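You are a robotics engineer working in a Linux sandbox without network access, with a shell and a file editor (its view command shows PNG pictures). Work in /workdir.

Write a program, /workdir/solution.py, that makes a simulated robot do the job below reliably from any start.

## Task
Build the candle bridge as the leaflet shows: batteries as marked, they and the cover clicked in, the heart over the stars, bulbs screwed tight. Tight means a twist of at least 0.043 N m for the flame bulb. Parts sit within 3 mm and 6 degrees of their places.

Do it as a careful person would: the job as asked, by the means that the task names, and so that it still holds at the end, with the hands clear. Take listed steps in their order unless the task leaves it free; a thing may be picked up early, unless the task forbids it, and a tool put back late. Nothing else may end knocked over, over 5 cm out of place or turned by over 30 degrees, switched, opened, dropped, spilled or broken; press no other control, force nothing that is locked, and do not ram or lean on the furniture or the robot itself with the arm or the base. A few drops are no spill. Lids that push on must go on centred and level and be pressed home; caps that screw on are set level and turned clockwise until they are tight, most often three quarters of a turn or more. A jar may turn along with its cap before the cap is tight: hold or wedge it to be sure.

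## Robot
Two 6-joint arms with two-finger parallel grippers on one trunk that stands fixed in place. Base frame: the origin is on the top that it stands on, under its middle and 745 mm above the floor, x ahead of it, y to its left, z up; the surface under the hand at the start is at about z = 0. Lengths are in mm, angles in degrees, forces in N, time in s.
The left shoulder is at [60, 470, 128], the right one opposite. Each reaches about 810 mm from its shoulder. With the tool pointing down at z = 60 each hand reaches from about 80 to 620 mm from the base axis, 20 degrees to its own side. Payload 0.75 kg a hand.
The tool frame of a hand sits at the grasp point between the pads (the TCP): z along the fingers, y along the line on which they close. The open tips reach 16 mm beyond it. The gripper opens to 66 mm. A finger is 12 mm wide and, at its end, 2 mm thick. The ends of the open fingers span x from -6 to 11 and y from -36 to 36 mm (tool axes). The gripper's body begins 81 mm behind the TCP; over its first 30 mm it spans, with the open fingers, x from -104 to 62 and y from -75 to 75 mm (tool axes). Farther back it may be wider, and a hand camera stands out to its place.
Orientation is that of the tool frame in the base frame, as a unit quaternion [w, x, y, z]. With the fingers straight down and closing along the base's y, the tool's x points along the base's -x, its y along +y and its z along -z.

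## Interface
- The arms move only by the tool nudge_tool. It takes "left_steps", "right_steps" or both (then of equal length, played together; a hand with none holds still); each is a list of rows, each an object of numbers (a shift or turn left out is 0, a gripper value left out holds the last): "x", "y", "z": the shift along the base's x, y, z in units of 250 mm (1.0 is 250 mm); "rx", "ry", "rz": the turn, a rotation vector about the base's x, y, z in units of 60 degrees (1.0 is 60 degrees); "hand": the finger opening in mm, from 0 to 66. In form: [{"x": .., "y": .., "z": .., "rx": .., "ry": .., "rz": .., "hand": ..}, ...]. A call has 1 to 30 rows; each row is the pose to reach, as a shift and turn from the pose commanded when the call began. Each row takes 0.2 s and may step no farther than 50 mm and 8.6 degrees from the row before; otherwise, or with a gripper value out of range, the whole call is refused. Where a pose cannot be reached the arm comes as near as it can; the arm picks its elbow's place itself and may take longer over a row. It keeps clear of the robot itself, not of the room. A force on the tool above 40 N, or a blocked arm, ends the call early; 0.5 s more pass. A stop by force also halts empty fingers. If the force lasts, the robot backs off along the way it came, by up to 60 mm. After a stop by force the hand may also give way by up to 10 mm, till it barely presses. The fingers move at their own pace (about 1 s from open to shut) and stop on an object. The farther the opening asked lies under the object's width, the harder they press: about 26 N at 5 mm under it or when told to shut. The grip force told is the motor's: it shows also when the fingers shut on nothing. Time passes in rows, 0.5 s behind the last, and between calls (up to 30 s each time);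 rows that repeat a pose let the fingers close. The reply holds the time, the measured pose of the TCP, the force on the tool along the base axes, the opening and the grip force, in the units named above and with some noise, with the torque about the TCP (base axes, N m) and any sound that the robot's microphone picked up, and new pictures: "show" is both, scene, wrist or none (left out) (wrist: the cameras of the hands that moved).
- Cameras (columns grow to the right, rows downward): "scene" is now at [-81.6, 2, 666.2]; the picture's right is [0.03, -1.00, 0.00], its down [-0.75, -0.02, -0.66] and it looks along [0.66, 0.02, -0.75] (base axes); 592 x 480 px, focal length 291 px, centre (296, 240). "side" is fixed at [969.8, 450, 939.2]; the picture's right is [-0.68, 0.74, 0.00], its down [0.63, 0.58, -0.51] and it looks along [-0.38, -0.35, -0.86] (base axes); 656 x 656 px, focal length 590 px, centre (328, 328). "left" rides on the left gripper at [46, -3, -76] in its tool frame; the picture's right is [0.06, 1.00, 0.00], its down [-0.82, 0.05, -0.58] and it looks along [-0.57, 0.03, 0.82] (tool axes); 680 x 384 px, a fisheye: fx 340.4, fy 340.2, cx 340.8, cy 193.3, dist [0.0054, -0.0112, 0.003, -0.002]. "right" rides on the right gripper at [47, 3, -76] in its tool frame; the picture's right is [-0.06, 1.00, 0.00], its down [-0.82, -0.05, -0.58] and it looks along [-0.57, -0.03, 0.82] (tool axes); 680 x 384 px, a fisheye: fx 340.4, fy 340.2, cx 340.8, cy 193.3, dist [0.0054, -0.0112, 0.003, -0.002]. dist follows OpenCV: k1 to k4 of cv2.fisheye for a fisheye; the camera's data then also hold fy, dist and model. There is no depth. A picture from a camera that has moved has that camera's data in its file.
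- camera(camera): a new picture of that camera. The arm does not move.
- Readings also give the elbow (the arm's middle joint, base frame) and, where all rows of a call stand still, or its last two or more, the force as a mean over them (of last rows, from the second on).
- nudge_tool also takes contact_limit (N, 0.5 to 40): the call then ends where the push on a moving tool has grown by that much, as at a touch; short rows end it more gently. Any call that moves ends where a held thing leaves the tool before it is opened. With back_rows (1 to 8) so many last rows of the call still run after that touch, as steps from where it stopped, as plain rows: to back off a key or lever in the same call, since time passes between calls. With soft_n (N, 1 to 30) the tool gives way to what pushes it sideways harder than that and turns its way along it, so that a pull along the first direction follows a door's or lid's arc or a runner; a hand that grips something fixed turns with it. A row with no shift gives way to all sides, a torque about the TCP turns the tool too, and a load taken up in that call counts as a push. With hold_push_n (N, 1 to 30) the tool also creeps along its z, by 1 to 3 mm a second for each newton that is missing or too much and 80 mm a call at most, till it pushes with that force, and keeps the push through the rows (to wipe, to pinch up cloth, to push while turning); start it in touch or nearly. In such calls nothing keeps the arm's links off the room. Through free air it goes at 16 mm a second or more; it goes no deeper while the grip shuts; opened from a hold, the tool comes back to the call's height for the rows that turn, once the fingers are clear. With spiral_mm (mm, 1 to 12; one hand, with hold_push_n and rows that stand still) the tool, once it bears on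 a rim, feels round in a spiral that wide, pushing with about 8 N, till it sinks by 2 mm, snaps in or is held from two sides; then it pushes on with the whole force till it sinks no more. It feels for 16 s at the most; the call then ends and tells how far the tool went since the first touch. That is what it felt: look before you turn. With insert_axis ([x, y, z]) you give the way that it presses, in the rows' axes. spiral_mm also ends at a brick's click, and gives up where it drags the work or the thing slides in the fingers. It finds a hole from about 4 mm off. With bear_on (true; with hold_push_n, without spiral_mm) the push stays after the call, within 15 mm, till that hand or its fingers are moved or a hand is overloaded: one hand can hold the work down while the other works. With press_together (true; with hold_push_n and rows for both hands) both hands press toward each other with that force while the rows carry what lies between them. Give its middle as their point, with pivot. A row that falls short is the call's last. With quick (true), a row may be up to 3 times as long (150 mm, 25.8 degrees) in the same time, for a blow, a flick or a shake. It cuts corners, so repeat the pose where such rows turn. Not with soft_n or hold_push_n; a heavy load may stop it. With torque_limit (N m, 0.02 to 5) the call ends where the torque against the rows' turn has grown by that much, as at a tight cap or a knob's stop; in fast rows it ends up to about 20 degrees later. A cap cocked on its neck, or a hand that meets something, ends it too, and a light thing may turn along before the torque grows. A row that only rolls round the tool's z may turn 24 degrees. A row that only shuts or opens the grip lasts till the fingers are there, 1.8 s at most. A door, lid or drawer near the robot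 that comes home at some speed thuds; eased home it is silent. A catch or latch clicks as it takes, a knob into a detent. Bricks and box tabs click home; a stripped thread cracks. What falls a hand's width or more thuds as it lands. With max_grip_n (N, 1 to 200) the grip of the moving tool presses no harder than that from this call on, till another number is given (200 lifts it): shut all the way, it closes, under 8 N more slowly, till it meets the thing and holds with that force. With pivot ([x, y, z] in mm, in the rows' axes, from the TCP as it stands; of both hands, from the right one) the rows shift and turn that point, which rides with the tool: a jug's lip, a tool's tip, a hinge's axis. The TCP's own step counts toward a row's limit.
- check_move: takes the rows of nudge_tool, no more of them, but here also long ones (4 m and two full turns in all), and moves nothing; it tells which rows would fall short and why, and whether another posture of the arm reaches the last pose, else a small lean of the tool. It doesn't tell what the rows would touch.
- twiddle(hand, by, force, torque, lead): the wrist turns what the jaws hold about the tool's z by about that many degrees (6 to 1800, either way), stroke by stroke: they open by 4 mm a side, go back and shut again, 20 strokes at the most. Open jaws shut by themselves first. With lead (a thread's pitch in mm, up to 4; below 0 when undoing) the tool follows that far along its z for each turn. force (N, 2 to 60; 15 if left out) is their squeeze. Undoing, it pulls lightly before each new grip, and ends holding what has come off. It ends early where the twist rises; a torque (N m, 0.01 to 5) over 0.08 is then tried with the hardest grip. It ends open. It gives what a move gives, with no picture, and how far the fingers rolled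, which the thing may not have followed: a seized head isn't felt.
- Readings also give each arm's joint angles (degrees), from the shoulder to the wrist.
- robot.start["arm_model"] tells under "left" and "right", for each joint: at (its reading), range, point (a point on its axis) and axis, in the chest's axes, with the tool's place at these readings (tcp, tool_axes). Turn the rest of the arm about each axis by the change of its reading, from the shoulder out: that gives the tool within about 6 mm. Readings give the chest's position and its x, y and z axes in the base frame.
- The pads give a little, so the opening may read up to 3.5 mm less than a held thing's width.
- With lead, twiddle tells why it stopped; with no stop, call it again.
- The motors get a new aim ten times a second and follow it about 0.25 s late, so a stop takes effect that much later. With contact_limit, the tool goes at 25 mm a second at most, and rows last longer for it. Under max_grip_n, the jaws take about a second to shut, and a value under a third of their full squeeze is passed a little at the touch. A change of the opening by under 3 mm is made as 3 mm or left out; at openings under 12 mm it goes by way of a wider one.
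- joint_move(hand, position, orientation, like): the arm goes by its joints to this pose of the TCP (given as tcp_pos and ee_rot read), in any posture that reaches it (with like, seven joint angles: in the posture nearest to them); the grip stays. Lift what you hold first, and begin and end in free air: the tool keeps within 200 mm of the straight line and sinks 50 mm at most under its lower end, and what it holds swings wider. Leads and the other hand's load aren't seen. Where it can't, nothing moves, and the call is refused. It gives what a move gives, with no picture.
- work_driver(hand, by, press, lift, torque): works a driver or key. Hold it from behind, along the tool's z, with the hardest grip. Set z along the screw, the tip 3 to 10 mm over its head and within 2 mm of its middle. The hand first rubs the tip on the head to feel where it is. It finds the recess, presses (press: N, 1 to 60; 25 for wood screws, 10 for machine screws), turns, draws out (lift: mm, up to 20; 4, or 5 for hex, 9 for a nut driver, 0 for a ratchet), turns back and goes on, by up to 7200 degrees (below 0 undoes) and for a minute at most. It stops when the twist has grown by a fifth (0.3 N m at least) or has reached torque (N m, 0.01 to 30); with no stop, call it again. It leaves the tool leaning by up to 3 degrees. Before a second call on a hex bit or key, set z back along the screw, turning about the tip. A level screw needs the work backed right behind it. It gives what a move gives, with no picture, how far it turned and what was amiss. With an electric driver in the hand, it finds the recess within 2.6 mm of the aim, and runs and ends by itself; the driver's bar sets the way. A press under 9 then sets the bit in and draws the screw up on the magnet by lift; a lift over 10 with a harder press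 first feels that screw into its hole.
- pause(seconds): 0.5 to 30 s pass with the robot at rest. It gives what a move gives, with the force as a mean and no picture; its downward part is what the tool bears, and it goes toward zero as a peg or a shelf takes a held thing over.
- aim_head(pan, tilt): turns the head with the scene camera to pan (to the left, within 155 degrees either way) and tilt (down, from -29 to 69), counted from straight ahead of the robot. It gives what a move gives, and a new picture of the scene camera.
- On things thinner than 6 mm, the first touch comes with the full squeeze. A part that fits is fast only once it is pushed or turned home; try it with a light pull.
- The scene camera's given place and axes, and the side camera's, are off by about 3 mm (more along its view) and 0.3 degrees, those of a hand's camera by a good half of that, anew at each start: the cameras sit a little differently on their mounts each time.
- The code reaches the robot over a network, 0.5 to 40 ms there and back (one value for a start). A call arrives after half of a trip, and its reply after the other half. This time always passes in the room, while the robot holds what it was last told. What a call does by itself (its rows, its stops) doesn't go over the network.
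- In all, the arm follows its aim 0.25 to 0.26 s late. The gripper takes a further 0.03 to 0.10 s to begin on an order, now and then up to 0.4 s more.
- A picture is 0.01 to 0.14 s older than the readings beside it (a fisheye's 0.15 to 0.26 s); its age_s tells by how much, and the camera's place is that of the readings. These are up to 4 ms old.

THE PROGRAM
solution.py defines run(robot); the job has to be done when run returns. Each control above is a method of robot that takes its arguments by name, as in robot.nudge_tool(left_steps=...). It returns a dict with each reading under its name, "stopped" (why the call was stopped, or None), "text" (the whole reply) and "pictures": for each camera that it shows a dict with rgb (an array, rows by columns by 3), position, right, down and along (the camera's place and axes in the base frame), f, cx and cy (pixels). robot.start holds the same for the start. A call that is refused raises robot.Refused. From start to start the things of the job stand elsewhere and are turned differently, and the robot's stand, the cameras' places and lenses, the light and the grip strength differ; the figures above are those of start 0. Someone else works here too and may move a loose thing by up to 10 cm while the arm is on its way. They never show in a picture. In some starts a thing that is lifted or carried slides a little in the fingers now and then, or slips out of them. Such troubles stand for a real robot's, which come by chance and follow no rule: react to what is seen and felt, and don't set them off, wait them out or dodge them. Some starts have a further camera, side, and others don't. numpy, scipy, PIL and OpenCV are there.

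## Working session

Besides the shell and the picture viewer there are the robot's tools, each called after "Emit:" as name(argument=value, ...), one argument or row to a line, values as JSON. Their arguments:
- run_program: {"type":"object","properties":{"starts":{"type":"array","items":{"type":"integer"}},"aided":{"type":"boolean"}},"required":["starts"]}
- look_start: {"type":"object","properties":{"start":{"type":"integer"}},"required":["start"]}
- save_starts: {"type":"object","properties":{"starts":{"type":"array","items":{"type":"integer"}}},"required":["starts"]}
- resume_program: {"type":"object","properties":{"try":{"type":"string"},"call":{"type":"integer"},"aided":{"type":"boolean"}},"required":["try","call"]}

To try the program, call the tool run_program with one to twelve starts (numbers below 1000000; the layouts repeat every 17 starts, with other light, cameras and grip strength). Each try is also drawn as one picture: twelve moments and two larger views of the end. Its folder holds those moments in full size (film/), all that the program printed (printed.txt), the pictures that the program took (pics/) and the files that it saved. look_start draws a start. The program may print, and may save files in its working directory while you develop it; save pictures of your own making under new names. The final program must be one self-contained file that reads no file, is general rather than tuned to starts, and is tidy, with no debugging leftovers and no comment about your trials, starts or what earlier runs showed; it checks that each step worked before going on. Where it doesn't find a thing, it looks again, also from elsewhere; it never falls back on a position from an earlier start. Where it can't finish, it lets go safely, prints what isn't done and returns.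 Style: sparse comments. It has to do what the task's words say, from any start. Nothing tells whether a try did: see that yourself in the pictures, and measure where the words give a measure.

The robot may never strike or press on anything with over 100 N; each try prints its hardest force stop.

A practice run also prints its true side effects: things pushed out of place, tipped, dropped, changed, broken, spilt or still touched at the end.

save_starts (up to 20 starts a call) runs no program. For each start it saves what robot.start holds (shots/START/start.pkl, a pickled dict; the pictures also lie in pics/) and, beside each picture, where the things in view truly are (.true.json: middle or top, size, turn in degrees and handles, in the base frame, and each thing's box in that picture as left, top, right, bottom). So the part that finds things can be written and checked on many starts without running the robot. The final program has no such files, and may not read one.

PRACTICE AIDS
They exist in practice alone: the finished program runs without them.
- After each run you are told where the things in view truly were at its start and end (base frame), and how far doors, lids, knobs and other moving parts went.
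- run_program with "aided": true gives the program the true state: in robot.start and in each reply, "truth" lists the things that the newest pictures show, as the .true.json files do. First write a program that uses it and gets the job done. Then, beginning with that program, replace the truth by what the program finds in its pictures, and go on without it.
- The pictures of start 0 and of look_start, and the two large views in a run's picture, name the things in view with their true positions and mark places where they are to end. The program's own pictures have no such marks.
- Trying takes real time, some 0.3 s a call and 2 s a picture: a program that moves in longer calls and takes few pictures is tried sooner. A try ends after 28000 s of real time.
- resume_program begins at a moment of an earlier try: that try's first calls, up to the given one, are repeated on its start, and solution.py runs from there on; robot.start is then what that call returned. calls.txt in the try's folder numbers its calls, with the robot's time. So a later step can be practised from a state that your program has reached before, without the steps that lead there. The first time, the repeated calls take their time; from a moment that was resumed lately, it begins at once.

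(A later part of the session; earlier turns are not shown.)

```bash
cd /workdir; sed -n 330,640p src/60_steps.py
```

```text
        """Finds the arch, and turns its frame so that it carries the heart to the side of the stars."""
        arm, arch = self.right, self.arch
        self.locate(arm, arch, yaw_of(arch.pose))
        if arch.pose[1, 1] > 0:
            arch.put(None, arch.pose @ turn(Z * 180))
        self.face(arm, arch.pose, (40, -140, 210), (0, 0, 85))
        view, heart = arm.look(), lattice((-4, 0, 4), [-12], (84, 88))
        self.need(arm, arch, view, SURE)
        if (contrast(view, RED, arch.pose, heart, np.r_[heart + X * 22, heart - X * 22]) > .4) != self.stars_outward:
            arch.put(None, arch.pose @ turn(Z * 180))

    def fit_arch(self):
        arm, plinth, arch = self.right, self.plinth, self.arch
        place = at(z=ARCH_Z)

        def by_middle(T, spin, tilt):
            return T @ at(z=87) @ downward(spin, tilt) @ TIPS
        if arch.host is None:
            self.locate(arm, arch, yaw_of(arch.pose))
            self.grasp(arm, arch, self.posture(arch, place, by_middle, 30, [arch], 24), 44, 24, 45)
            arm.go(up(arm.pose, 32), 10.)
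        if arch.host is arm:
            self.bring(place, 30, BESIDE, 22.)
            for aside, spin in PECKS:
                goal = self.align(place @ flat(0, .9 * aside, 0, .4 * spin), TENON + 6, [BESIDE])
                arm.glide(up(goal, TENON - 10), 3.)
                if arch.pose[2, 3] < ARCH_Z + TENON - 6.5:
                    break
                arm.go(up(goal, TENON + 6), 6.)
            else:
                raise Trouble('the tenons did not enter')
            arm.glide(goal, 3.)
            self.watch(np.diag([1., 1., 1., .5, .5, .5]))
            for force in PUSHES[:5]:
                arm.bear(up(goal, arm.pose[2, 3] - goal[2, 3]), force)
                if arch.pose[2, 3] < ARCH_Z + 2.5:
                    break
            if arch.pose[2, 3] > ARCH_Z + 8:
                raise Trouble('the tenons are stuck')
            self.release(arm, 44, plinth, place)
            arm.go(arm.within(arm.pose @ at(z=-100)), 15.)
        self.park(arm)
        miss = self.review(arch)
        if miss is None:
            raise Trouble('the arch is not on the plinth')
        if miss[2] > PROUD:
            self.tamp(arm, carry(arch.pose, (0, 0, STEPS[2])), yaw_of(plinth.pose), 17, PUSHES[:5], [arch])
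            raise Trouble('the arch stood proud')

    # ---- rings, sleeves and bulbs

    def review(self, thing):
        """Looks at a part on the bridge, from more places unless it is plainly home; returns its least offset."""
        misses = []
        for stand in (BEFORE, NEARER, BESIDE):
            self.face(self.left, self.plinth.pose, stand, pos(inv(self.plinth.pose) @ thing.pose))
            miss = self.offset(self.left, thing)
            misses += [] if miss is None else [miss]
            if misses and misses[-1][2] < PROUD:
                break
        return min(misses, key=lambda miss: miss[2], default=None)

    def post(self, i):
        """The top of a post."""
        return self.arch.pose @ at(POSTS[i], 0, STEPS[i] + POST_TALL)

    def find_post(self, arm, i, view):
        self.need(arm, self.plinth, view)
        fit = self.fit(arm, view, post_shape(), self.post(i) @ at(z=-POST_TALL), slack(1., .3, .2, 0), [self.arch],
                       camera=False)
        return fit.pose @ at(z=POST_TALL) if fit.good(.5, 10) else self.post(i)

    def peer(self, arm, i, poses, head):
        """The pose, shifted as little as may be from one of these, from which a post's top shows past the load."""
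        socket = carry(self.post(i), skin((-10, -10, -14), (10, 10, 2), 5))
        shifts = carry(turn(Z * head), lattice(range(-56, 33, 8), range(-32, 33, 8), [0]))
        options = [(arm.view.clear(carry(inv(shifted(T, shift) @ arm.mount), socket)).mean() - norm(shift) / 200,
                    shifted(T, shift)) for T in poses for shift in shifts if arm.reaches(shifted(T, shift), 2)]
        options.sort(key=lambda option: -option[0])
        return self.choose(arm, [T for _, T in options[:40]], lambda T: [T], ease=14, load=True)

    def stack(self, i):
        return [self.parts[kind][i] for kind in DRESSING]

    def headings(self, i):
        """The left hand's headings at a post, the easiest first."""
        bearing = self.left.bearing(pos(self.post(i)))
        return sorted(range(-110, -5, 8), key=lambda head: abs(head - (bearing - 90) / 2))

    def take_part(self, part, i):
        arm = self.left
        grip, reach, opening, width, squeeze, _, depths = DRESSING[part.kind]

        def hold(T, head, tilt):
            return T @ at(z=grip) @ downward(head, tilt) @ (reach if tilt in TILTS else at(z=-10))

        def onto_post(option):
            return threading(lambda z: hold(at(*pos(self.post(i)) + Z * z), *option), option[0], depths[-1])

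        def easiest(tilts):
            options = [(head, tilt) for tilt in tilts for head in self.headings(i)]
            return self.choose(arm, options, onto_post, self.stack(i), width + 6)[1]
        try:
            self.locate(arm, part, 0)
            # A part that lies on its side is taken aslant, and goes on its post with the hand aslant the other way.
            fallen = lean_of(part.pose) > 45
            tilt = easiest(SLANTS if fallen else TILTS)
            head = self.choose(arm, [0] if fallen else sorted(range(-135, 136, 15), key=abs),
                               lambda h: [hold(part.pose, h, tilt) @ at(z=-d) for d in (0, 35)], [part], opening)
        except OutOfReach:
            if part.askew and (part.kind == 'ring' or lean_of(part.pose) > 45):
                self.relay(arm, part, partial(hold, head=0, tilt=easiest(TILTS if part.kind == 'ring' else SLANTS)))
            raise
        self.grasp(arm, part, lambda T: hold(T, head, tilt), opening, width, 35, squeeze)
        arm.go(up(arm.pose, 30), 15.)

    def thread_part(self, part, i):
        """Lowers the held part over its post as far as the hand can go."""
        arm = self.left
        *_, width, _, _, depths = DRESSING[part.kind]

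        def over(top, head, height):
            T = upright(downward(head, tilt_of(part.place)) @ part.place)
            return at(*(pos(top) + Z * height - pos(T))) @ T @ inv(part.place)
        self.inspect(arm)
        head = self.choose(arm, self.headings(i), lambda h: threading(partial(over, self.post(i), h), h, depths[-1]),
                           self.stack(i), width + 6)
        self.travel(arm, self.peer(arm, i, [over(self.post(i), head, z) for z in (50, 60)], head))
        self.sight(arm, self.plinth, self.inspect(arm))
        for peck in PECKS:
            self.travel(arm, self.peer(arm, i, [over(self.post(i), head, z) for z in (12, 20)], head))
            top = shifted(self.find_post(arm, i, self.inspect(arm)), np.r_[peck, 0])
            arm.go(over(top, head, 6), 8.)
            arm.settle(over(top, head, 5), .3)
            arm.glide(over(top, head, -7), 2.5)
            if part.pose[2, 3] < top[2, 3] - 3.5:
                break
            arm.go(over(top, head, 8), 6.)
        else:
            raise Trouble(f'the {part.kind} did not go on')
        depth = self.choose(arm, depths, lambda d: [over(top, head, -d)], self.stack(i), width + 6)
        arm.glide(over(top, head, -depth), 6.)
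        if part.pose[2, 3] > top[2, 3] - min(depth - 3.5, 12):
            raise Trouble(f'the {part.kind} caught on its post')

    def dress(self, kind, i):
        arm, part = self.left, self.parts[kind][i]
        *_, width, _, height, _ = DRESSING[kind]
        seat = at(POSTS[i], 0, STEPS[i] + height)
        self.park(self.right)
        if part.lost and norm(pos(inv(self.post(i)) @ part.pose)[:2]) < 8:
            part.put(self.arch, seat)
        if part.host is None:
            self.take_part(part, i)
        if part.host is arm:
            self.thread_part(part, i)
            self.release(arm, width + 7, self.arch, seat)
            self.withdraw(arm)
        if kind == 'sleeve':
            # Up here it stands against the white leaflet.
            part.shape = sleeve_shape(ANY, ANY)
        miss = self.review(part)
        if miss is None:
            part.shape = SHAPES[kind]()
            self.lose(part)
            self.search(arm, part)
            raise Trouble(f'the {kind} fell off')
        if miss[2] > PROUD and kind != 'bulb':
            rim = carry(part.pose, Z * (RING_FLOOR if kind == 'ring' else 65))
            self.tamp(arm, rim + miss[:3], self.headings(i)[0], 16, PUSHES[:2], [self.arch, *self.stack(i)])
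            raise Trouble(f'the {kind} stood proud')

    def stroke_for(self, arm, i, tilt):
        """The longest run of headings through which the hand can roll round a bulb at that tilt."""
        belly, toward = carry(self.parts['bulb'][i].pose, Z * BELLY), arm.bearing(pos(self.post(i)))
        own = [*self.stack(i), self.other(arm)]
        best, run = [], []
        for off in range(160, -161, -10):
            T = at(*belly) @ downward(toward + off, tilt, toward) @ at(z=-10)
            free = (tilt * abs(np.sin(off * RAD)) < 6.5 and arm.reaches(T, 7)
                    and self.clearance(arm, [T], own, 28)[0] > 4)
            run = run + [toward + off] if free else []
            best = max(best, run, key=len)
        return best

    def screw(self, i):
        bulb = self.parts['bulb'][i]
        for tilt, arm in ((tilt, arm) for tilt in range(0, 20, 2) for arm in self.arms):
            heads = self.stroke_for(arm, i, tilt)
            if len(heads) > 4:
                break
        else:
            raise Trouble('no arm reaches the bulb')
        self.park(self.other(arm))
        toward = arm.bearing(pos(self.post(i)))

        def hold(T, head=heads[0]):
            return at(*carry(T, Z * BELLY)) @ downward(head, tilt, toward) @ at(z=-10)

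        def seen():
            for _ in range(2):
                view = arm.look()
                self.sight(arm, self.plinth, view)
                fit = Fit(view, bulb.shape, bulb.pose, slack(1.5, 1.5, 1.5, 0), camera=False)
                if fit.good(.45, 15):
                    return fit.pose
            raise Trouble('the bulb is not in its socket')
        middle = heads[len(heads) // 2]
        self.overlook(arm, carry(bulb.pose, Z * 50), toward, 25)
        T = seen()
        arm.fingers(30)
        self.travel(arm, self.tucked(arm, up(hold(T, middle), 42)))
        arm.go(hold(T, middle), 10.)
        arm.roll(middle - heads[0])
        squeeze, proof = 10, 0
        while self.turned[i] < 2 * THREAD + 300:
            arm.settle(hold(seen()), .35, 1.)
            arm.fingers(0, max_grip_n=squeeze)
            if not 15 < arm.opening < 21:
                raise Trouble('missed the bulb')
            arm.bear(arm.pose, 2)
            rolled, tight = self.stroke(arm, heads[0] - heads[-1], THREAD - 180 - self.turned[i])
            self.turned[i] += rolled
            bulb.place[2, 3] = STEPS[i] + POST_TALL - np.interp(self.turned[i], (0, THREAD), (LOOSE_DEPTH, TIGHT_DEPTH))
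            arm.rest()
            arm.fingers(28)
            # A stop counts once it has held through fresh grips; an early one has to hold through more.
            proof = proof + 1 + (self.turned[i] > THREAD - 60) if tight else 0
            if proof >= 4:
                arm.roll(heads[0] - middle - rolled)
                self.withdraw(arm)
                return
            arm.roll(-rolled)
            squeeze += 2 * (self.turned[i] > THREAD + 270 and not tight)
        raise Trouble('the bulb does not come tight')

    def stroke(self, arm, length, free):
        """Rolls the held bulb on, in long strides while it is sure to be free; tells how far, and if it came tight."""
        rolled, earlier = 0, self.twists[arm.side]
        while rolled + 20 <= length:
            stride = min(60 if rolled < free else 20, length - rolled)
            arm.roll(stride)
            rolled += stride
            usual, twists = np.median(earlier + [.04] * 3), [arm.twist]
            while twists[0] > usual + .04 and len(twists) < 6:
                arm.roll(2.)
                rolled += 2
                twists.append(arm.twist)
            if len(twists) > 1 and np.mean(twists[1:]) > usual + .05:
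                return rolled, True
            if free > -180:
                earlier.append(twists[0])
        return rolled, False

    def look_over(self):
        """The bulbs hold all else on the posts."""
        self.park(self.right)
        for i, bulb in self.parts['bulb'].items():
            if self.review(bulb) is None:
                raise Trouble(f'bulb {i + 1} has left its socket')

    # ---- the whole

    def steps(self):
        yield 'survey', self.survey
        yield 'making room', self.make_room
        yield 'plinth', self.carry_plinth
        yield 'markings', self.read_plinth
        for seat, cell in enumerate(self.cells):
            yield f'battery {seat + 1}', partial(self.fit_cell, cell, seat)
        yield 'cover', self.fit_cover
        yield 'heart', self.face_heart
        yield 'arch', self.fit_arch
        for kind in DRESSING:
            for i in ORDER:
                yield f'{kind} {i + 1}', partial(self.dress, kind, i)
                if kind == 'bulb':
                    yield f'tightening bulb {i + 1}', partial(self.screw, i)
        yield 'last look', self.look_over

    def attempt(self, name, step, tries=8):
        for again in range(tries):
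            try:
                if again:
                    self.recover()
                if again in (3, 6) and self.plinth and self.plinth.host is None:
                    self.search(self.left, self.plinth)
                step()
                return True
            except (Trouble, self.robot.Refused, np.linalg.LinAlgError) as trouble:
                print(f'{name}: {trouble}')
        return False

    def finish(self):
        for arm in self.arms:
            if not self.attempt('clearing the hands', partial(self.set_back, arm), 3) and arm.held:
                print(f'the {arm.side} hand still holds the {arm.held.kind}')


def run(robot):
    job = Job(robot)
    failed = next((name for name, step in job.steps() if not job.attempt(name, step)), None)
    job.finish()
    print(f'not done: {failed} and all steps after it' if failed else 'the candle bridge is built')
```

```bash
cd /workdir; for s in 5 6 8 9 10 11 12 13; do echo "== $s"; grep -E "DEVDROP|FOUND|GAVE UP|TROUBLE" runs/033_start$s/notes.txt | grep -v "no second search\|dropping<follow<\(travel<[a-z_]*\|glide<go\) the thing\|FOUND plinth\|finds no posture" | cut -c1-130 | awk '{k=$0; sub(/^[0-9]+ /,"",k); if (k!=p) print; p=k}'; done | sed -n 14,200p
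```

```text
569 DEVDROP sleeve 1 (2, 0.95) [268.  -48.6 194.2]
609 TROUBLE route<travel<overlook<recognise no clear way for the right arm
678 TROUBLE search<searching<locate<take_part the sleeve is nowhere to be seen
GAVE UP sleeve 1
711 DEVDROP sleeve 3 (1, 0.8) [609.3 384.5  32.5]
721 FOUND sleeve [609.1 385.    4.4] x [ 1. -0.  0.] z [-0.  0.  1.]
776 DEVDROP bulb 5 (2, 0.15) [385.3 399.   73.2]
785 FOUND bulb [370.6 401.4  -3. ] x [ 0.9 -0.3 -0.3] z [0.4 0.2 0.9]
GAVE UP bulb 5
830 DEVDROP bulb 1 (2, 0.55) [449.3 128.5 175.1]
839 FOUND bulb [472.  205.6   8. ] x [-0. -0. -1.] z [-0.2 -1.   0. ]
923 DEVDROP bulb 3 (2, 0.55) [437.4 116.1 206.1]
932 FOUND bulb [481.2 153.4   9.6] x [ 0.  0. -1.] z [-0.7 -0.8 -0. ]
== 6
13 TROUBLE need<grasp<carry_plinth<drops the plinth is not where it was
51 DEVDROP plinth (2, 0.5) [397.1  76.   29.9]
107 DEVDROP battery 1 (1, 0.8) [ 461.4 -164.5   51.9]
116 FOUND battery [ 459.1 -164.2   18.1] x [ 0.  1. -0.] z [0. 0. 1.]
159 DEVDROP battery 2 (2, 0.6) [344.6  46.3  93.7]
== 8
59 DEVDROP battery 1 (1, 0.8) [ 459.7 -171.5   53.6]
68 FOUND battery [ 458.4 -174.6   17.9] x [ 0.  1. -0.] z [0. 0. 1.]
102 DEVDROP battery 2 (1, 0.8) [ 532.2 -173.1   53.6]
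111 FOUND battery [ 531.2 -173.5   19. ] x [0. 1. 0.] z [-0. -0.  1.]
157 DEVDROP battery 3 (3, 0.9) [301.  125.2  58.4]
168 FOUND battery [305.1 122.8  29.1] x [-0.   0.9 -0.4] z [-0.4  0.4  0.8]
172 TROUBLE relay<take_cell<fit_cell<drops the battery lies where no hand gets at it
182 TROUBLE route<travel<overlook<locate no clear way for the right arm
273 DEVDROP cover (2, 0.5) [ 464.3 -155.1  104.7]
283 FOUND cover [ 481.8 -201.5    8. ] x [-1.   0.1  0. ] z [ 0.  -0.1  1. ]
397 DEVDROP ring 5 (2, 0.75) [303.  161.4 206.9]
409 FOUND ring [439.4 213.1   0.4] x [ 0.9 -0.4 -0. ] z [ 0. -0.  1.]
459 DEVDROP ring 1 (2, 0.95) [301.3 -63.3 194.1]
557 TROUBLE search<searching<dress<drops the ring is nowhere to be seen
GAVE UP ring 1
617 DEVDROP ring 3 (4, 0.9) [302.9  55.9 221.7]
716 TROUBLE search<searching<dress<drops the ring is nowhere to be seen
GAVE UP ring 3
778 DEVDROP sleeve 5 (4, 0.9) [302.1 176.6 153. ]
805 DEVDROP sleeve 1 (2, 0.95) [264.1 -44.6 193.8]
829 FOUND sleeve [250.1 -60.5  30.5] x [-0. -0. -1.] z [-0. -1.  0.]
841 TROUBLE relay<take_part<dress<drops the sleeve lies where no hand gets at it
GAVE UP sleeve 1
882 DEVDROP sleeve 3 (2, 0.95) [266.4  54.5 267.5]
918 FOUND sleeve [ 240.3 -125.4    9.5] x [-0.  0. -1.] z [ 0. -1. -0.]
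918 TROUBLE relay<take_part<dress<drops the sleeve lies where no hand gets at it
1030 TROUBLE search<searching<locate<take_part the sleeve is nowhere to be seen
GAVE UP sleeve 3
1066 DEVDROP bulb 5 (2, 0.75) [304.4 183.7 195. ]
1082 FOUND bulb [515.  174.5   8.2] x [ 0.  0. -1.] z [-0.1 -1.  -0. ]
1082 TROUBLE dress<drops<<module> the bulb fell off
1115 TROUBLE spot<search<searching<drops the plinth is not in sight
1174 DEVDROP bulb 1 (2, 0.95) [300.2 -54.1 200.1]
1195 FOUND bulb [316.6 -71.6  38.7] x [ 0.   1.  -0.1] z [-0.   0.1  1. ]
1195 TROUBLE dress<drops<<module> the bulb fell off
1206 FOUND bulb [319.2 -77.5  41.3] x [ 0.   1.  -0.1] z [-0.1  0.1  1. ]
1208 TROUBLE need<locate<take_part<dress the bulb is not where it was
1220 FOUND bulb [270.2 -17.9   6.3] x [-0. -0. -1.] z [-0.2 -1.   0. ]
1223 TROUBLE relay<take_part<dress<drops the bulb lies where no hand gets at it
GAVE UP bulb 1
1252 DEVDROP bulb 3 (2, 0.35) [542.3 237.1 130.3]
1261 FOUND bulb [586.4 337.3  20.4] x [-0.1 -0.3 -1. ] z [ 0.2  0.9 -0.3]
== 9
81 DEVDROP battery 1 (2, 0.6) [318.2  10.6 100.5]
90 FOUND battery [371.2 -50.1  10. ] x [0. 1. 0.] z [-0. -0.  1.]
165 DEVDROP battery 2 (2, 0.6) [327.6  48.3  96.1]
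174 FOUND battery [394.4 -10.   10. ] x [-0.1  1.   0. ] z [ 0. -0.  1.]
217 DEVDROP battery 3 (2, 0.6) [346.5  91.9  88.9]
228 FOUND battery [385.8  35.3  12.5] x [0.1 1.  0. ] z [-0. -0.  1.]
282 TROUBLE need<grasp<fit_cover<drops the cover is not where it was
296 FOUND cover [ 510.4 -279.6    3.3] x [-1.   0.1 -0. ] z [-0.  0.  1.]
326 DEVDROP cover (3, 0.2) [ 433.2 -164.8  183.1]
339 FOUND cover [ 442.5 -220.6    8. ] x [-1.   0.1  0. ] z [0. 0. 1.]
538 DEVDROP ring 3 (2, 0.95) [284.2  62.4 265.8]
628 TROUBLE search<searching<locate<take_part the ring is nowhere to be seen
GAVE UP ring 3
696 DEVDROP sleeve 1 (1, 0.8) [414.4 400.4  34.8]
706 FOUND sleeve [413.4 401.1   3.7] x [1. 0. 0.] z [-0. -0.  1.]
784 DEVDROP bulb 5 (2, 0.95) [293.  201.7 198.4]
800 FOUND bulb [344.9 348.5  13.9] x [ 0.  0. -1.] z [-0.4 -0.9 -0. ]
800 TROUBLE dress<drops<<module> the bulb fell off
893 DEVDROP bulb 1 (2, 0.95) [297.7 -29.3 198.2]
916 FOUND bulb [584.3 182.5   9.4] x [ 0. -0. -1.] z [-0.8  0.6 -0. ]
1003 DEVDROP bulb 3 (2, 0.75) [376.3 137.6 259.4]
1012 FOUND bulb [453.7 162.1  -8.4] x [ 0.5 -0.8 -0.4] z [ 0.  -0.5  0.9]
1014 TROUBLE need<locate<take_part<dress the bulb is not where it was
1022 FOUND bulb [447.3 170.6   7.9] x [-0.  0. -1.] z [ 0.4 -0.9 -0. ]
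== 10
25 DEVDROP plinth (2, 0.5) [332.   53.9  29.3]
73 DEVDROP battery 1 (3, 0.9) [307.   -5.4  57.5]
83 FOUND battery [307.9  -8.2  28.7] x [-0.  1.  0.] z [ 0. -0.  1.]
114 DEVDROP battery 2 (2, 0.8) [309.6  47.8 103. ]
123 FOUND battery [307.   62.4  31.8] x [ 0.1 -0.8 -0.6] z [-0.1 -0.6  0.8]
201 DEVDROP battery 3 (1, 0.8) [ 586.6 -178.5   49.7]
210 FOUND battery [ 584.4 -177.9   18.5] x [-0.  1. -0.] z [-0.  0.  1.]
261 DEVDROP cover (3, 0.2) [436.5 -93.7  89.4]
357 TROUBLE search<searching<locate<fit_cover the cover is nowhere to be seen
GAVE UP cover
488 DEVDROP ring 1 (2, 0.55) [397.9 152.4 317.1]
570 TROUBLE search<searching<locate<take_part the ring is nowhere to be seen
GAVE UP ring 1
598 DEVDROP ring 3 (2, 0.35) [533.8 191.1 138. ]
607 FOUND ring [573.6 260.    0.2] x [ 0.9 -0.4 -0. ] z [ 0. -0.  1.]
730 DEVDROP sleeve 3 (2, 0.35) [535.2 222.4 133.5]
739 FOUND sleeve [506.6 302.5  17. ] x [-0.  0. -1.] z [ 1.  -0.1 -0. ]
849 DEVDROP bulb 1 (2, 0.95) [308.5 -54.3 197.8]
858 FOUND bulb [427.1  92.9   6.4] x [-0.  0. -1.] z [-0.1  1.   0. ]
947 DEVDROP bulb 3 (2, 0.75) [335.8  65.1 256.4]
1063 TROUBLE search<searching<locate<take_part the bulb is nowhere to be seen
GAVE UP bulb 3
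== 11
31 TROUBLE need<grasp<draw_plinth<carry_plinth the plinth is not where it was
47 TROUBLE send<dropping<follow<glide the plinth slipped out
73 DEVDROP plinth (2, 0.5) [427.7  72.5   6.8]
74 TROUBLE dropping<follow<glide<draw_plinth the thing slipped out
130 DEVDROP battery 1 (2, 0.6) [322.9  -4.4 100.8]
246 TROUBLE search<searching<locate<take_cell the battery is nowhere to be seen
GAVE UP battery 1
276 DEVDROP battery 2 (2, 0.2) [460.4 -84.8  70.5]
285 FOUND battery [ 510.1 -158.9   17.4] x [ 0.  1. -0.] z [0. 0. 1.]
333 DEVDROP battery 3 (2, 0.6) [358.   72.   82.6]
440 TROUBLE search<searching<locate<take_cell the battery is nowhere to be seen
GAVE UP battery 3
571 DEVDROP ring 1 (2, 0.75) [287.2   0.7 344. ]
581 FOUND ring [281.4  10.3  43.1] x [ 0.2 -1.  -0. ] z [ 0. -0.  1.]
584 TROUBLE relay<take_part<dress<drops the ring lies where no hand gets at it
GAVE UP ring 1
675 DEVDROP sleeve 5 (1, 0.8) [349.3 401.5  35.6]
685 FOUND sleeve [349.  400.8   3.6] x [1. 0. 0.] z [-0.  0.  1.]
740 DEVDROP sleeve 1 (2, 0.55) [421.4 216.8 231.8]
751 FOUND sleeve [379.9 367.1  14.3] x [ 0. -0. -1.] z [ 0.6 -0.8  0. ]
850 DEVDROP bulb 5 (2, 0.55) [344.3 230.4 168.1]
859 FOUND bulb [371.  327.1  12.2] x [ 0.  -0.1 -1. ] z [-0.  -1.   0.1]
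984 FOUND bulb [492.   94.5   8. ] x [-0.  0. -1.] z [-0.9  0.5  0. ]
984 TROUBLE dress<drops<<module> the bulb fell off
GAVE UP bulb 5
1042 DEVDROP bulb 1 (2, 0.55) [455.  201.2 181.9]
1057 FOUND bulb [474.1 303.9  21.4] x [ 0.  0. -1.] z [0.2 1.  0. ]
1059 TROUBLE need<locate<take_part<dress the bulb is not where it was
1152 TROUBLE search<searching<locate<take_part the bulb is nowhere to be seen
GAVE UP bulb 1
== 12
65 DEVDROP battery 1 (2, 0.4) [367.  -28.2  90.6]
74 FOUND battery [ 423.9 -106.7   20.1] x [ 0.1  0.9 -0.4] z [-0.1  0.4  0.9]
119 DEVDROP battery 2 (2, 0.4) [409.7  -7.6  83.5]
128 FOUND battery [468.3 -81.5   9.6] x [ 0.1  1.  -0. ] z [0. 0. 1.]
180 DEVDROP battery 3 (2, 0.2) [545.6 -74.7  59.4]
199 FOUND battery [ 578.4 -111.2   24.2] x [ 0.   0.8 -0.6] z [0.1 0.6 0.8]
286 DEVDROP cover (2, 0.5) [ 458.1 -165.4  102.4]
296 FOUND cover [ 484.7 -224.7    6.2] x [-1.  -0.1 -0. ] z [-0.  0.  1.]
406 DEVDROP ring 5 (2, 0.95) [318.9 171.7 208.3]
416 FOUND ring [398.8 225.9   0.6] x [ 0.3 -0.9  0. ] z [-0. -0.  1.]
469 DEVDROP ring 1 (2, 0.35) [395.2 329.2 277.3]
478 FOUND ring [396.4 328.6   4.7] x [ 1. -0.  0.] z [-0.  0.  1.]
540 DEVDROP ring 3 (4, 0.9) [315.9  64.2 221.9]
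566 DEVDROP sleeve 5 (4, 0.9) [313.2 183.7 152.8]
602 TROUBLE route<travel<park<recognise no clear way for the left arm
604 TROUBLE route<travel<face<review no clear way for the left arm
606 TROUBLE route<travel<park<search no clear way for the left arm
608 TROUBLE route<travel<face<review no clear way for the left arm
GAVE UP sleeve 5
611 TROUBLE route<travel<park<set_back no clear way for the left arm
627 TROUBLE route<travel<overlook<locate no clear way for the left arm
GAVE UP sleeve 1
638 TROUBLE route<travel<park<set_back no clear way for the left arm
654 TROUBLE route<travel<overlook<locate no clear way for the left arm
GAVE UP sleeve 3
665 TROUBLE route<travel<park<set_back no clear way for the left arm
699 DEVDROP bulb 5 (1, 0.8) [336.4 481.8  35.2]
709 FOUND bulb [335.2 481.8   4.7] x [ 1. -0.  0.] z [-0. -0.  1.]
805 FOUND bulb [401.7  97.9   7.1] x [ 0. -0. -1.] z [-0.7  0.7 -0. ]
805 TROUBLE dress<drops<<module> the bulb fell off
813 TROUBLE relay<take_part<dress<drops the bulb lies where no hand gets at it
GAVE UP bulb 5
899 DEVDROP bulb 3 (4, 0.9) [317.8  64.7 221.7]
915 FOUND bulb [471.5  68.7   8.2] x [ 0.  0. -1.] z [-0.6 -0.8 -0. ]
915 TROUBLE dress<drops<<module> the bulb fell off
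== 13
55 DEVDROP battery 1 (2, 0.6) [321.2  -4.4 102.1]
64 FOUND battery [369.9 -55.6   7.7] x [-0.  1.  0.] z [-0. -0.  1.]
137 DEVDROP battery 2 (2, 0.2) [469.3 -72.7  66.7]
146 FOUND battery [ 494.8 -143.1   21.8] x [0.  1.  0.2] z [-0.  -0.2  1. ]
197 DEVDROP battery 3 (2, 0.4) [447.9  18.2  76.3]
208 FOUND battery [505.4 -53.6  12.4] x [0.1 1.  0. ] z [-0. -0.  1.]
266 DEVDROP cover (2, 0.5) [ 464.6 -153.1  103.3]
276 FOUND cover [ 487.  -206.6    7.5] x [-1.  0. -0.] z [-0.  -0.1  1. ]
434 DEVDROP ring 1 (2, 0.75) [342.  -25.9 221.6]
```

```bash
cd /workdir; cat src/35_find.py src/45_bench.py
```

```text
# ---------------------------------------------------------------- finding things by colour

# For each thing: a colour, and the height, length and width of the patch that has it.
PATCHES = {'plinth': ('red', 30, 336, 90), 'tray': ('green', 8, 340, 250), 'leaflet': ('pale', 0, 188, 420),
           'battery': ('blue', 13, 36, 26), 'cover': ('grey', 6, 190, 60), 'arch': ('gold', 183, 16, 16),
           'ring': ('gold', 6, 34, 34), 'sleeve': ('white', 30, 30, 30), 'bulb': ('gold', 22, 24, 24),
           'fallen sleeve': ('white', 11, 65, 22), 'fallen bulb': ('gold', 10, 36, 19)}
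# The pose of each small thing over the ground under its patch.
RESTS = {'battery': at(z=13), 'cover': at(z=4), 'arch': at(z=18.5), 'ring': at(), 'sleeve': at(), 'bulb': at(),
         'fallen sleeve': at(-32.5, 0, 10.9) @ turn(Y * 90), 'fallen bulb': at(-25, 0, 9.7) @ turn(Y * 90)}
# The further spins and pitches at which a fallen thing may lie.
TUMBLES = {'battery': [(180, 0), (0, 45), (180, 45), (0, -45), (180, -45), (0, -90)], 'fallen bulb': [(180, 0)]}


def coloured(log, name):
    """Which pixels (log R, G, B) have a thing's colour."""
    warm, yellow, light = log[..., 0] - log[..., 1], log[..., 1] - log[..., 2], log.mean(-1)
    return {'red': (warm > .48) & (yellow < .62 * warm),
            'green': (warm < .01) & (yellow > .08) & (yellow < .5),
            'blue': (warm < .04) & (yellow < -.04),
            'gold': (yellow > .6) & (warm < .8 * yellow),
            'grey': (abs(warm - .07) < .08) & (abs(yellow - .08) < .11) & (light > 3.7) & (light < 4.9),
            'pale': (abs(warm - .07) < .09) & (yellow < .28) & (yellow > .03),
            'white': (abs(warm - .07) < .09) & (yellow < .28) & (yellow > .03) & (light > 4.6)}[name]


def scan(view, kind, yaws, xs, ys, count=1, ground=None, cell=4.):
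    """The level poses at which a thing's patch best covers its colour, each with how well it does."""
    colour, height, long, wide = PATCHES[kind]
    points = np.stack(np.meshgrid(np.arange(*xs, cell), np.arange(*ys, cell), [height]), -1)[:, :, 0]
    if ground:
        points[..., 2] += ground(points)
    mask = coloured(view.sample(view.log, view.project(points)), colour)
    mask[mask] = view.clear(carry(inv(view.pose), points[mask]))
    r = int(np.hypot(long, wide) / 2 / cell) + 6
    grid = np.stack(np.meshgrid(*[np.arange(-r, r + 1) * cell] * 2), -1)
    scores = []
    for yaw in yaws:
        out = (abs(grid @ turn(Z * yaw)[:2, :2]) - (long / 2, wide / 2)).max(-1)
        kernel = (out < 0) / (out < 0).sum() - .25 * ((out >= 0) & (out < 20)) / ((out >= 0) & (out < 20)).sum()
        scores.append(cv2.filter2D(mask.astype(np.float32), -1, kernel, borderType=cv2.BORDER_CONSTANT))
    scores, found = np.array(scores), []
    for _ in range(count):
        k, *i = np.unravel_index(scores.argmax(), scores.shape)
        point = points[tuple(i)]
        found.append((flat(*point - Z * height, yaws[k]), scores[k][tuple(i)]))
        scores[:, np.linalg.norm((points - point)[..., :2], axis=-1) < wide] = 0
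    return found


def contrast(view, mix, T, these, those):
    """How much more of a mix of colours some points of a thing show than others."""
    tints = []
    for points in (carry(T, these), carry(T, those)):
        points = points[view.clear(carry(inv(view.pose), points))]
        if not len(points):
            raise Trouble('a marking is hidden')
        tints.append(np.median(view.sample(view.log, view.project(points)[None])[0] @ MIXES[mix]))
    return tints[0] - tints[1]


def lattice(xs, ys, zs):
    return np.stack(np.meshgrid(xs, ys, zs), -1).reshape(-1, 3)
# ---------------------------------------------------------------- the bench: what is where, and how to get there

TIPS = at(-2.5, 0, -17)
TILTS = range(0, 46, 2)
SHEET_RIM = np.linspace(SHEET, np.roll(SHEET, 1, 0), 40).reshape(-1, 3)
WEIGHTS = {'plinth': 4.5, 'battery': .7, 'cover': .4, 'arch': 1.6}


class Thing:
    """A thing lies free, or rides at its place on a host: another thing or an arm."""

    def __init__(self, kind, shape, pose):
        self.kind, self.shape, self.weight = kind, shape, WEIGHTS.get(kind, 0.)
        self.origin, self.askew = pose, False
        self.put(None, pose, 6.)

    @property
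    def pose(self):
        return self.place if self.host is None else self.host.pose @ self.place

    def put(self, host, place, doubt=3.):
        self.host, self.place, self.doubt, self.lost = host, place, doubt, False

    def part_of(self, other):
        return self is other or isinstance(self.host, Thing) and self.host.part_of(other)


def vantage(arm, eye, target):
    """The tool's pose that puts its camera at a point, looking at another."""
    T = downward(heading(target - eye), angle_between(target - eye, -Z) - 35)
    return shifted(T, eye - pos(T @ arm.mount))


class Bench:
    def __init__(self, robot):
        self.robot = robot
        self.arms = self.left, self.right = Arm(robot, 'left'), Arm(robot, 'right')
        self.things, self.trays, self.plinth, self.leaflet = [], [], None, None

    def add(self, kind, shape, pose):
        self.things.append(Thing(kind, shape, pose))
        return self.things[-1]

    def other(self, arm):
        return self.right if arm is self.left else self.left

    # ---- getting about

    def obstacles(self, arm, skip, points, within):
        """The solids near some points, but for the arm's own and the skipped things."""
        room, other = Shape(), self.other(arm)
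        if other not in skip:
            room.add(hand_shape(other.opening), other.pose)
        for thing in self.things:
            radius = np.linalg.norm(np.vstack(thing.shape.corners), axis=1).max()
            near = np.linalg.norm(points - pos(thing.pose), axis=1).min() < radius + within
            if near and thing not in skip and thing is not arm.held:
                room.add(thing.shape, thing.pose, edges=False)
        return room

    def clearance(self, arm, poses, skip=(), opening=None, load=True):
        hulls = [arm.hull(T, opening, load) for T in poses]
        room = self.obstacles(arm, skip, np.vstack([points[::3] for points, _ in hulls]), 70)
        room.box((-2000, -2000, -50), (2000, 2000, -4))
        gaps = [(room.gap(points) - radii).min() for points, radii in hulls]
        if self.leaflet and self.leaflet not in skip:
            gaps = np.minimum(gaps, [arm.elbow_room(T, carry(self.leaflet.pose, SHEET_RIM)) for T in poses])
        return np.array(gaps)

    def tucked(self, arm, T, spare=6.):
        """T, drawn in until the arm reaches it with its elbow clear of the leaflet."""
        for more in range(0, 40, 4):
            pose = arm.within(T, spare + more)
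            if not self.leaflet or arm.elbow_room(pose, carry(self.leaflet.pose, SHEET_RIM)) > 8:
                break
        return pose

    def choose(self, arm, options, poses, skip=(), opening=None, ease=20, load=False):
        """The first option for which the arm reaches all of poses(option) with ease and keeps clear."""
        gaps = {}
        for spare, margin in ((ease, 6), (14, 6), (8, 4), (2, 1)):
            for i, option in enumerate(options):
                if all(arm.reaches(T, spare) for T in poses(option)):
                    if i not in gaps:
                        gaps[i] = self.clearance(arm, poses(option), skip, opening, load).min()
                    if gaps[i] >= margin:
                        return option
        raise OutOfReach(f'the {arm.side} arm finds no posture for it')

    def route(self, arm, goal, margin):
        """A clear way to the goal: direct, or else up, across and down."""
        start, step = arm.pose, 16 if arm.held else 30
        ends = self.clearance(arm, [start, goal])
        best = -np.inf, None
        for height in (0, *np.arange(min(start[2, 3], goal[2, 3]) + 30, 420, 30)):
            a, b = (self.tucked(arm, up(T, height - T[2, 3])) if height > T[2, 3] else T for T in (start, goal))
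            rise, fall = ([] if A is B else line(A, B, step) for A, B in ((start, a), (b, goal)))
            poses = rise + arm.swing(a, b, 1.5 * step) + fall
            if not all(arm.reaches(T, -4) for T in poses):
                continue
            near = [np.array([norm(pos(T) - pos(end)) for T in poses]) for end in (start, goal)]
            need = np.minimum(np.minimum(ends[0] - 1 + .15 * near[0], ends[1] - 1 + .15 * near[1]), margin)
            spare = (self.clearance(arm, poses) - need).min()
            if spare > best[0]:
                best = spare, poses
            if spare >= 0:
                break
        if best[0] < -margin / 2:
            raise Trouble(f'no clear way for the {arm.side} arm')
        return best[1]

    def travel(self, arm, goal, margin=22.):
        if not arm.follow(self.route(arm, goal, margin)):
            raise Trouble(f'the {arm.side} arm was stopped on its way')

    def home(self, arm):
        return at(310, arm.base[1, 3] * 1.08, 300) @ downward(0)

    def park(self, arm):
        if norm(pos(arm.pose) - pos(self.home(arm))) > 30:
            self.travel(arm, self.home(arm))

    # ---- seeing

    def parts_of(self, thing):
        return [part for part in self.things if part.part_of(thing)]

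    def whole(self, thing):
        """The shape of a thing with all that rides on it."""
        shape = Shape()
        for part in self.parts_of(thing):
            shape.add(part.shape, inv(thing.pose) @ part.pose)
        return shape

    def fit(self, arm, view, shape, pose, give, skip, **options):
        """Fits a shape, minding what else stands in the camera's way."""
        own = view.blocker
        sights = np.linspace(pos(view.pose), pos(pose), 6)
        view.blocker = Shape().add(own).add(self.obstacles(arm, skip, sights, 60), inv(view.pose), edges=False)
        fit = Fit(view, shape, pose, give, **options)
        view.blocker = own
        return fit

    def sight(self, arm, thing, view=None, least=.45):
        """Fits a free thing in the arm's picture; updates its pose and the arm's calibration."""
        view = view or arm.look()
        give = slack(thing.doubt, 7, 6, 6) if thing.askew else slack(thing.doubt, .2, .05, thing.doubt / 3)
        fit = self.fit(arm, view, self.whole(thing), thing.pose, give, self.parts_of(thing))
        if not fit.good(least, 20):
            return None
        thing.put(None, arm.learn(fit) if fit.k else fit.pose)
        return fit

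    def need(self, arm, thing, view=None, least=.45):
        fit = self.sight(arm, thing, view, least)
        if fit is None:
            raise Trouble(f'the {thing.kind} is not where it was')
        return fit
```

```bash
cd /workdir; for d in runs/03[0-3]_start* runs/02[5-9]_start*; do grep -n -B3 -A1 -E "TROUBLE .*the (plinth|battery|cover|arch|ring|sleeve|bulb) slipped out" $d/notes.txt | grep -v "fit \|choose" | cut -c1-170 | sed "s|^|${d#runs/} |"; done 2>/dev/null | head -70
```

```text
031_start39 92-84 settle True [ 0.3 -0.  -0.8 -0.  -0.2  0.1] r [ 526.3 -187.1   28.8] F [ 2.9  1.5 -2. ] tq -0.04 open 41.5   
031_start39 93-85 fingers 0 r [ 526.9 -186.7   28.9] F [ 3.5  2.1 -0.4] tq -0.03 open 24.7   
031_start39 94-86 STOPPED stopped in row 5 (right hand): the held thing left the tool; the commanded pose is now the measured one [-5.0, -2.5, -0.4]
031_start39 95:87 TROUBLE send<follow<glide<go the battery slipped out
031_start39 96-89 fingers 30.7 r [ 526.5 -185.8   63.8] F [4.5 2.6 0. ] tq 0.02 open 31.0   
031_start39 --
031_start39 218-227 glide<go<fit_arch miss [ 0.3  0.  -2.6] r [ 490.6 -348.7  155.6] F [ 3.7  1.1 -8.2] tq -0.04 open 23.8 held [ 488.  -348.9   52. ]  
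031_start39 220-229 STOPPED stopped in row 4 (right hand): the held thing left the tool; the commanded pose is now the measured one [8.9, 2.3, 2.7]
031_start39 221:230 TROUBLE send<follow<travel<bring the arch slipped out
031_start39 222-232 fingers 29.8 r [ 496.1 -347.   227.6] F [-0.1  0.2 -3.1] tq -0.01 open 29.5   
031_start47 60-53 fingers 0 r [ 471.7 -166.5   27.7] F [ 4.6  3.  -0.2] tq 0.04 open 24.7   
031_start47 61-54 glide<go<fit_cell miss [ 0.1 -0.2 -0.7] r [ 471.9 -166.6   62. ] F [ 1.2  1.4 -7.1] tq 0.01 open 24.7 held [ 472.  -169.6   51.2]  
031_start47 62-55 STOPPED stopped in row 7 (right hand): the held thing left the tool; the commanded pose is now the measured one [-6.9, -13.1, -3.3]
031_start47 63:56 TROUBLE send<follow<travel<fit_cell the battery slipped out
031_start47 64-58 fingers 30.7 r [333.2  -7.  109.6] F [ 2.2  3.4 -0.8] tq -0.01 open 31.0   
032_start6 224-128 fingers 0 r [ 526.5 -162.9   30.2] F [-7.  -4.6  1.8] tq -0.00 open 24.6   
032_start6 225-129 glide<go<fit_cell miss [ 1.1  0.9 -1.4] r [ 527.7 -162.    63.8] F [ 2.5  1.5 -6.3] tq -0.01 open 24.6 held [ 527.7 -164.5   51.7]  
032_start6 226-130 STOPPED stopped in row 7 (right hand): the held thing left the tool; the commanded pose is now the measured one [0.6, 1.2, 0.6]
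032_start6 227:131 TROUBLE send<dropping<follow<travel the battery slipped out
032_start6 228-battery 1: the battery slipped out
033_start11 51-44 glide<go<grasp miss [ 1.4 -0.4  0.7] l [561.4  52.4  39.8] F [-14.3  11.1  -0.2] tq 0.03 open 26.0   
033_start11 52-45 settle True [-0.5 -0.2 -0.4  0.1 -0.1  0. ] l [560.8  50.9  35.3] F [-13.1  10.4   0.9] tq -0.03 open 26.0   
033_start11 53-46 fingers 0 l [561.3  51.6  35.9] F [-12.3   9.9   0.8] tq -0.14 open 15.3   
033_start11 54:47 TROUBLE send<dropping<follow<glide the plinth slipped out
033_start11 55-plinth: the plinth slipped out
033_start3 405-248 fingers 0 r [ 470.3 -258.4   31.6] F [9.  4.3 2.8] tq 0.03 open 12.3   
033_start3 406-249 glide<go<fit_cover miss [0.7 1.1 3.7] r [ 477.4 -248.7   73.8] F [ 0.2  0.  -5.3] tq -0.05 open 11.0 held [ 478.4 -253.4   50.3]  
033_start3 407-250 STOPPED stopped in row 7 (right hand): the held thing left the tool; the commanded pose is now the measured one [8.3, 5.1, 2.4]
033_start3 408:251 TROUBLE send<dropping<follow<travel the cover slipped out
033_start3 409-cover: the cover slipped out
033_start3 --
033_start3 1357-965 HEARD thud, thud
033_start3 1358-965 STOPPED stopped in row 15 (left hand): the held thing left the tool; the commanded pose is now the measured one [-11.8, 4.8, -3.5]
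033_start3 1359-966 HEARD thud, thud, thud
033_start3 1360:966 TROUBLE send<dropping<follow<travel the bulb slipped out
033_start3 1361-bulb 1: the bulb slipped out
```

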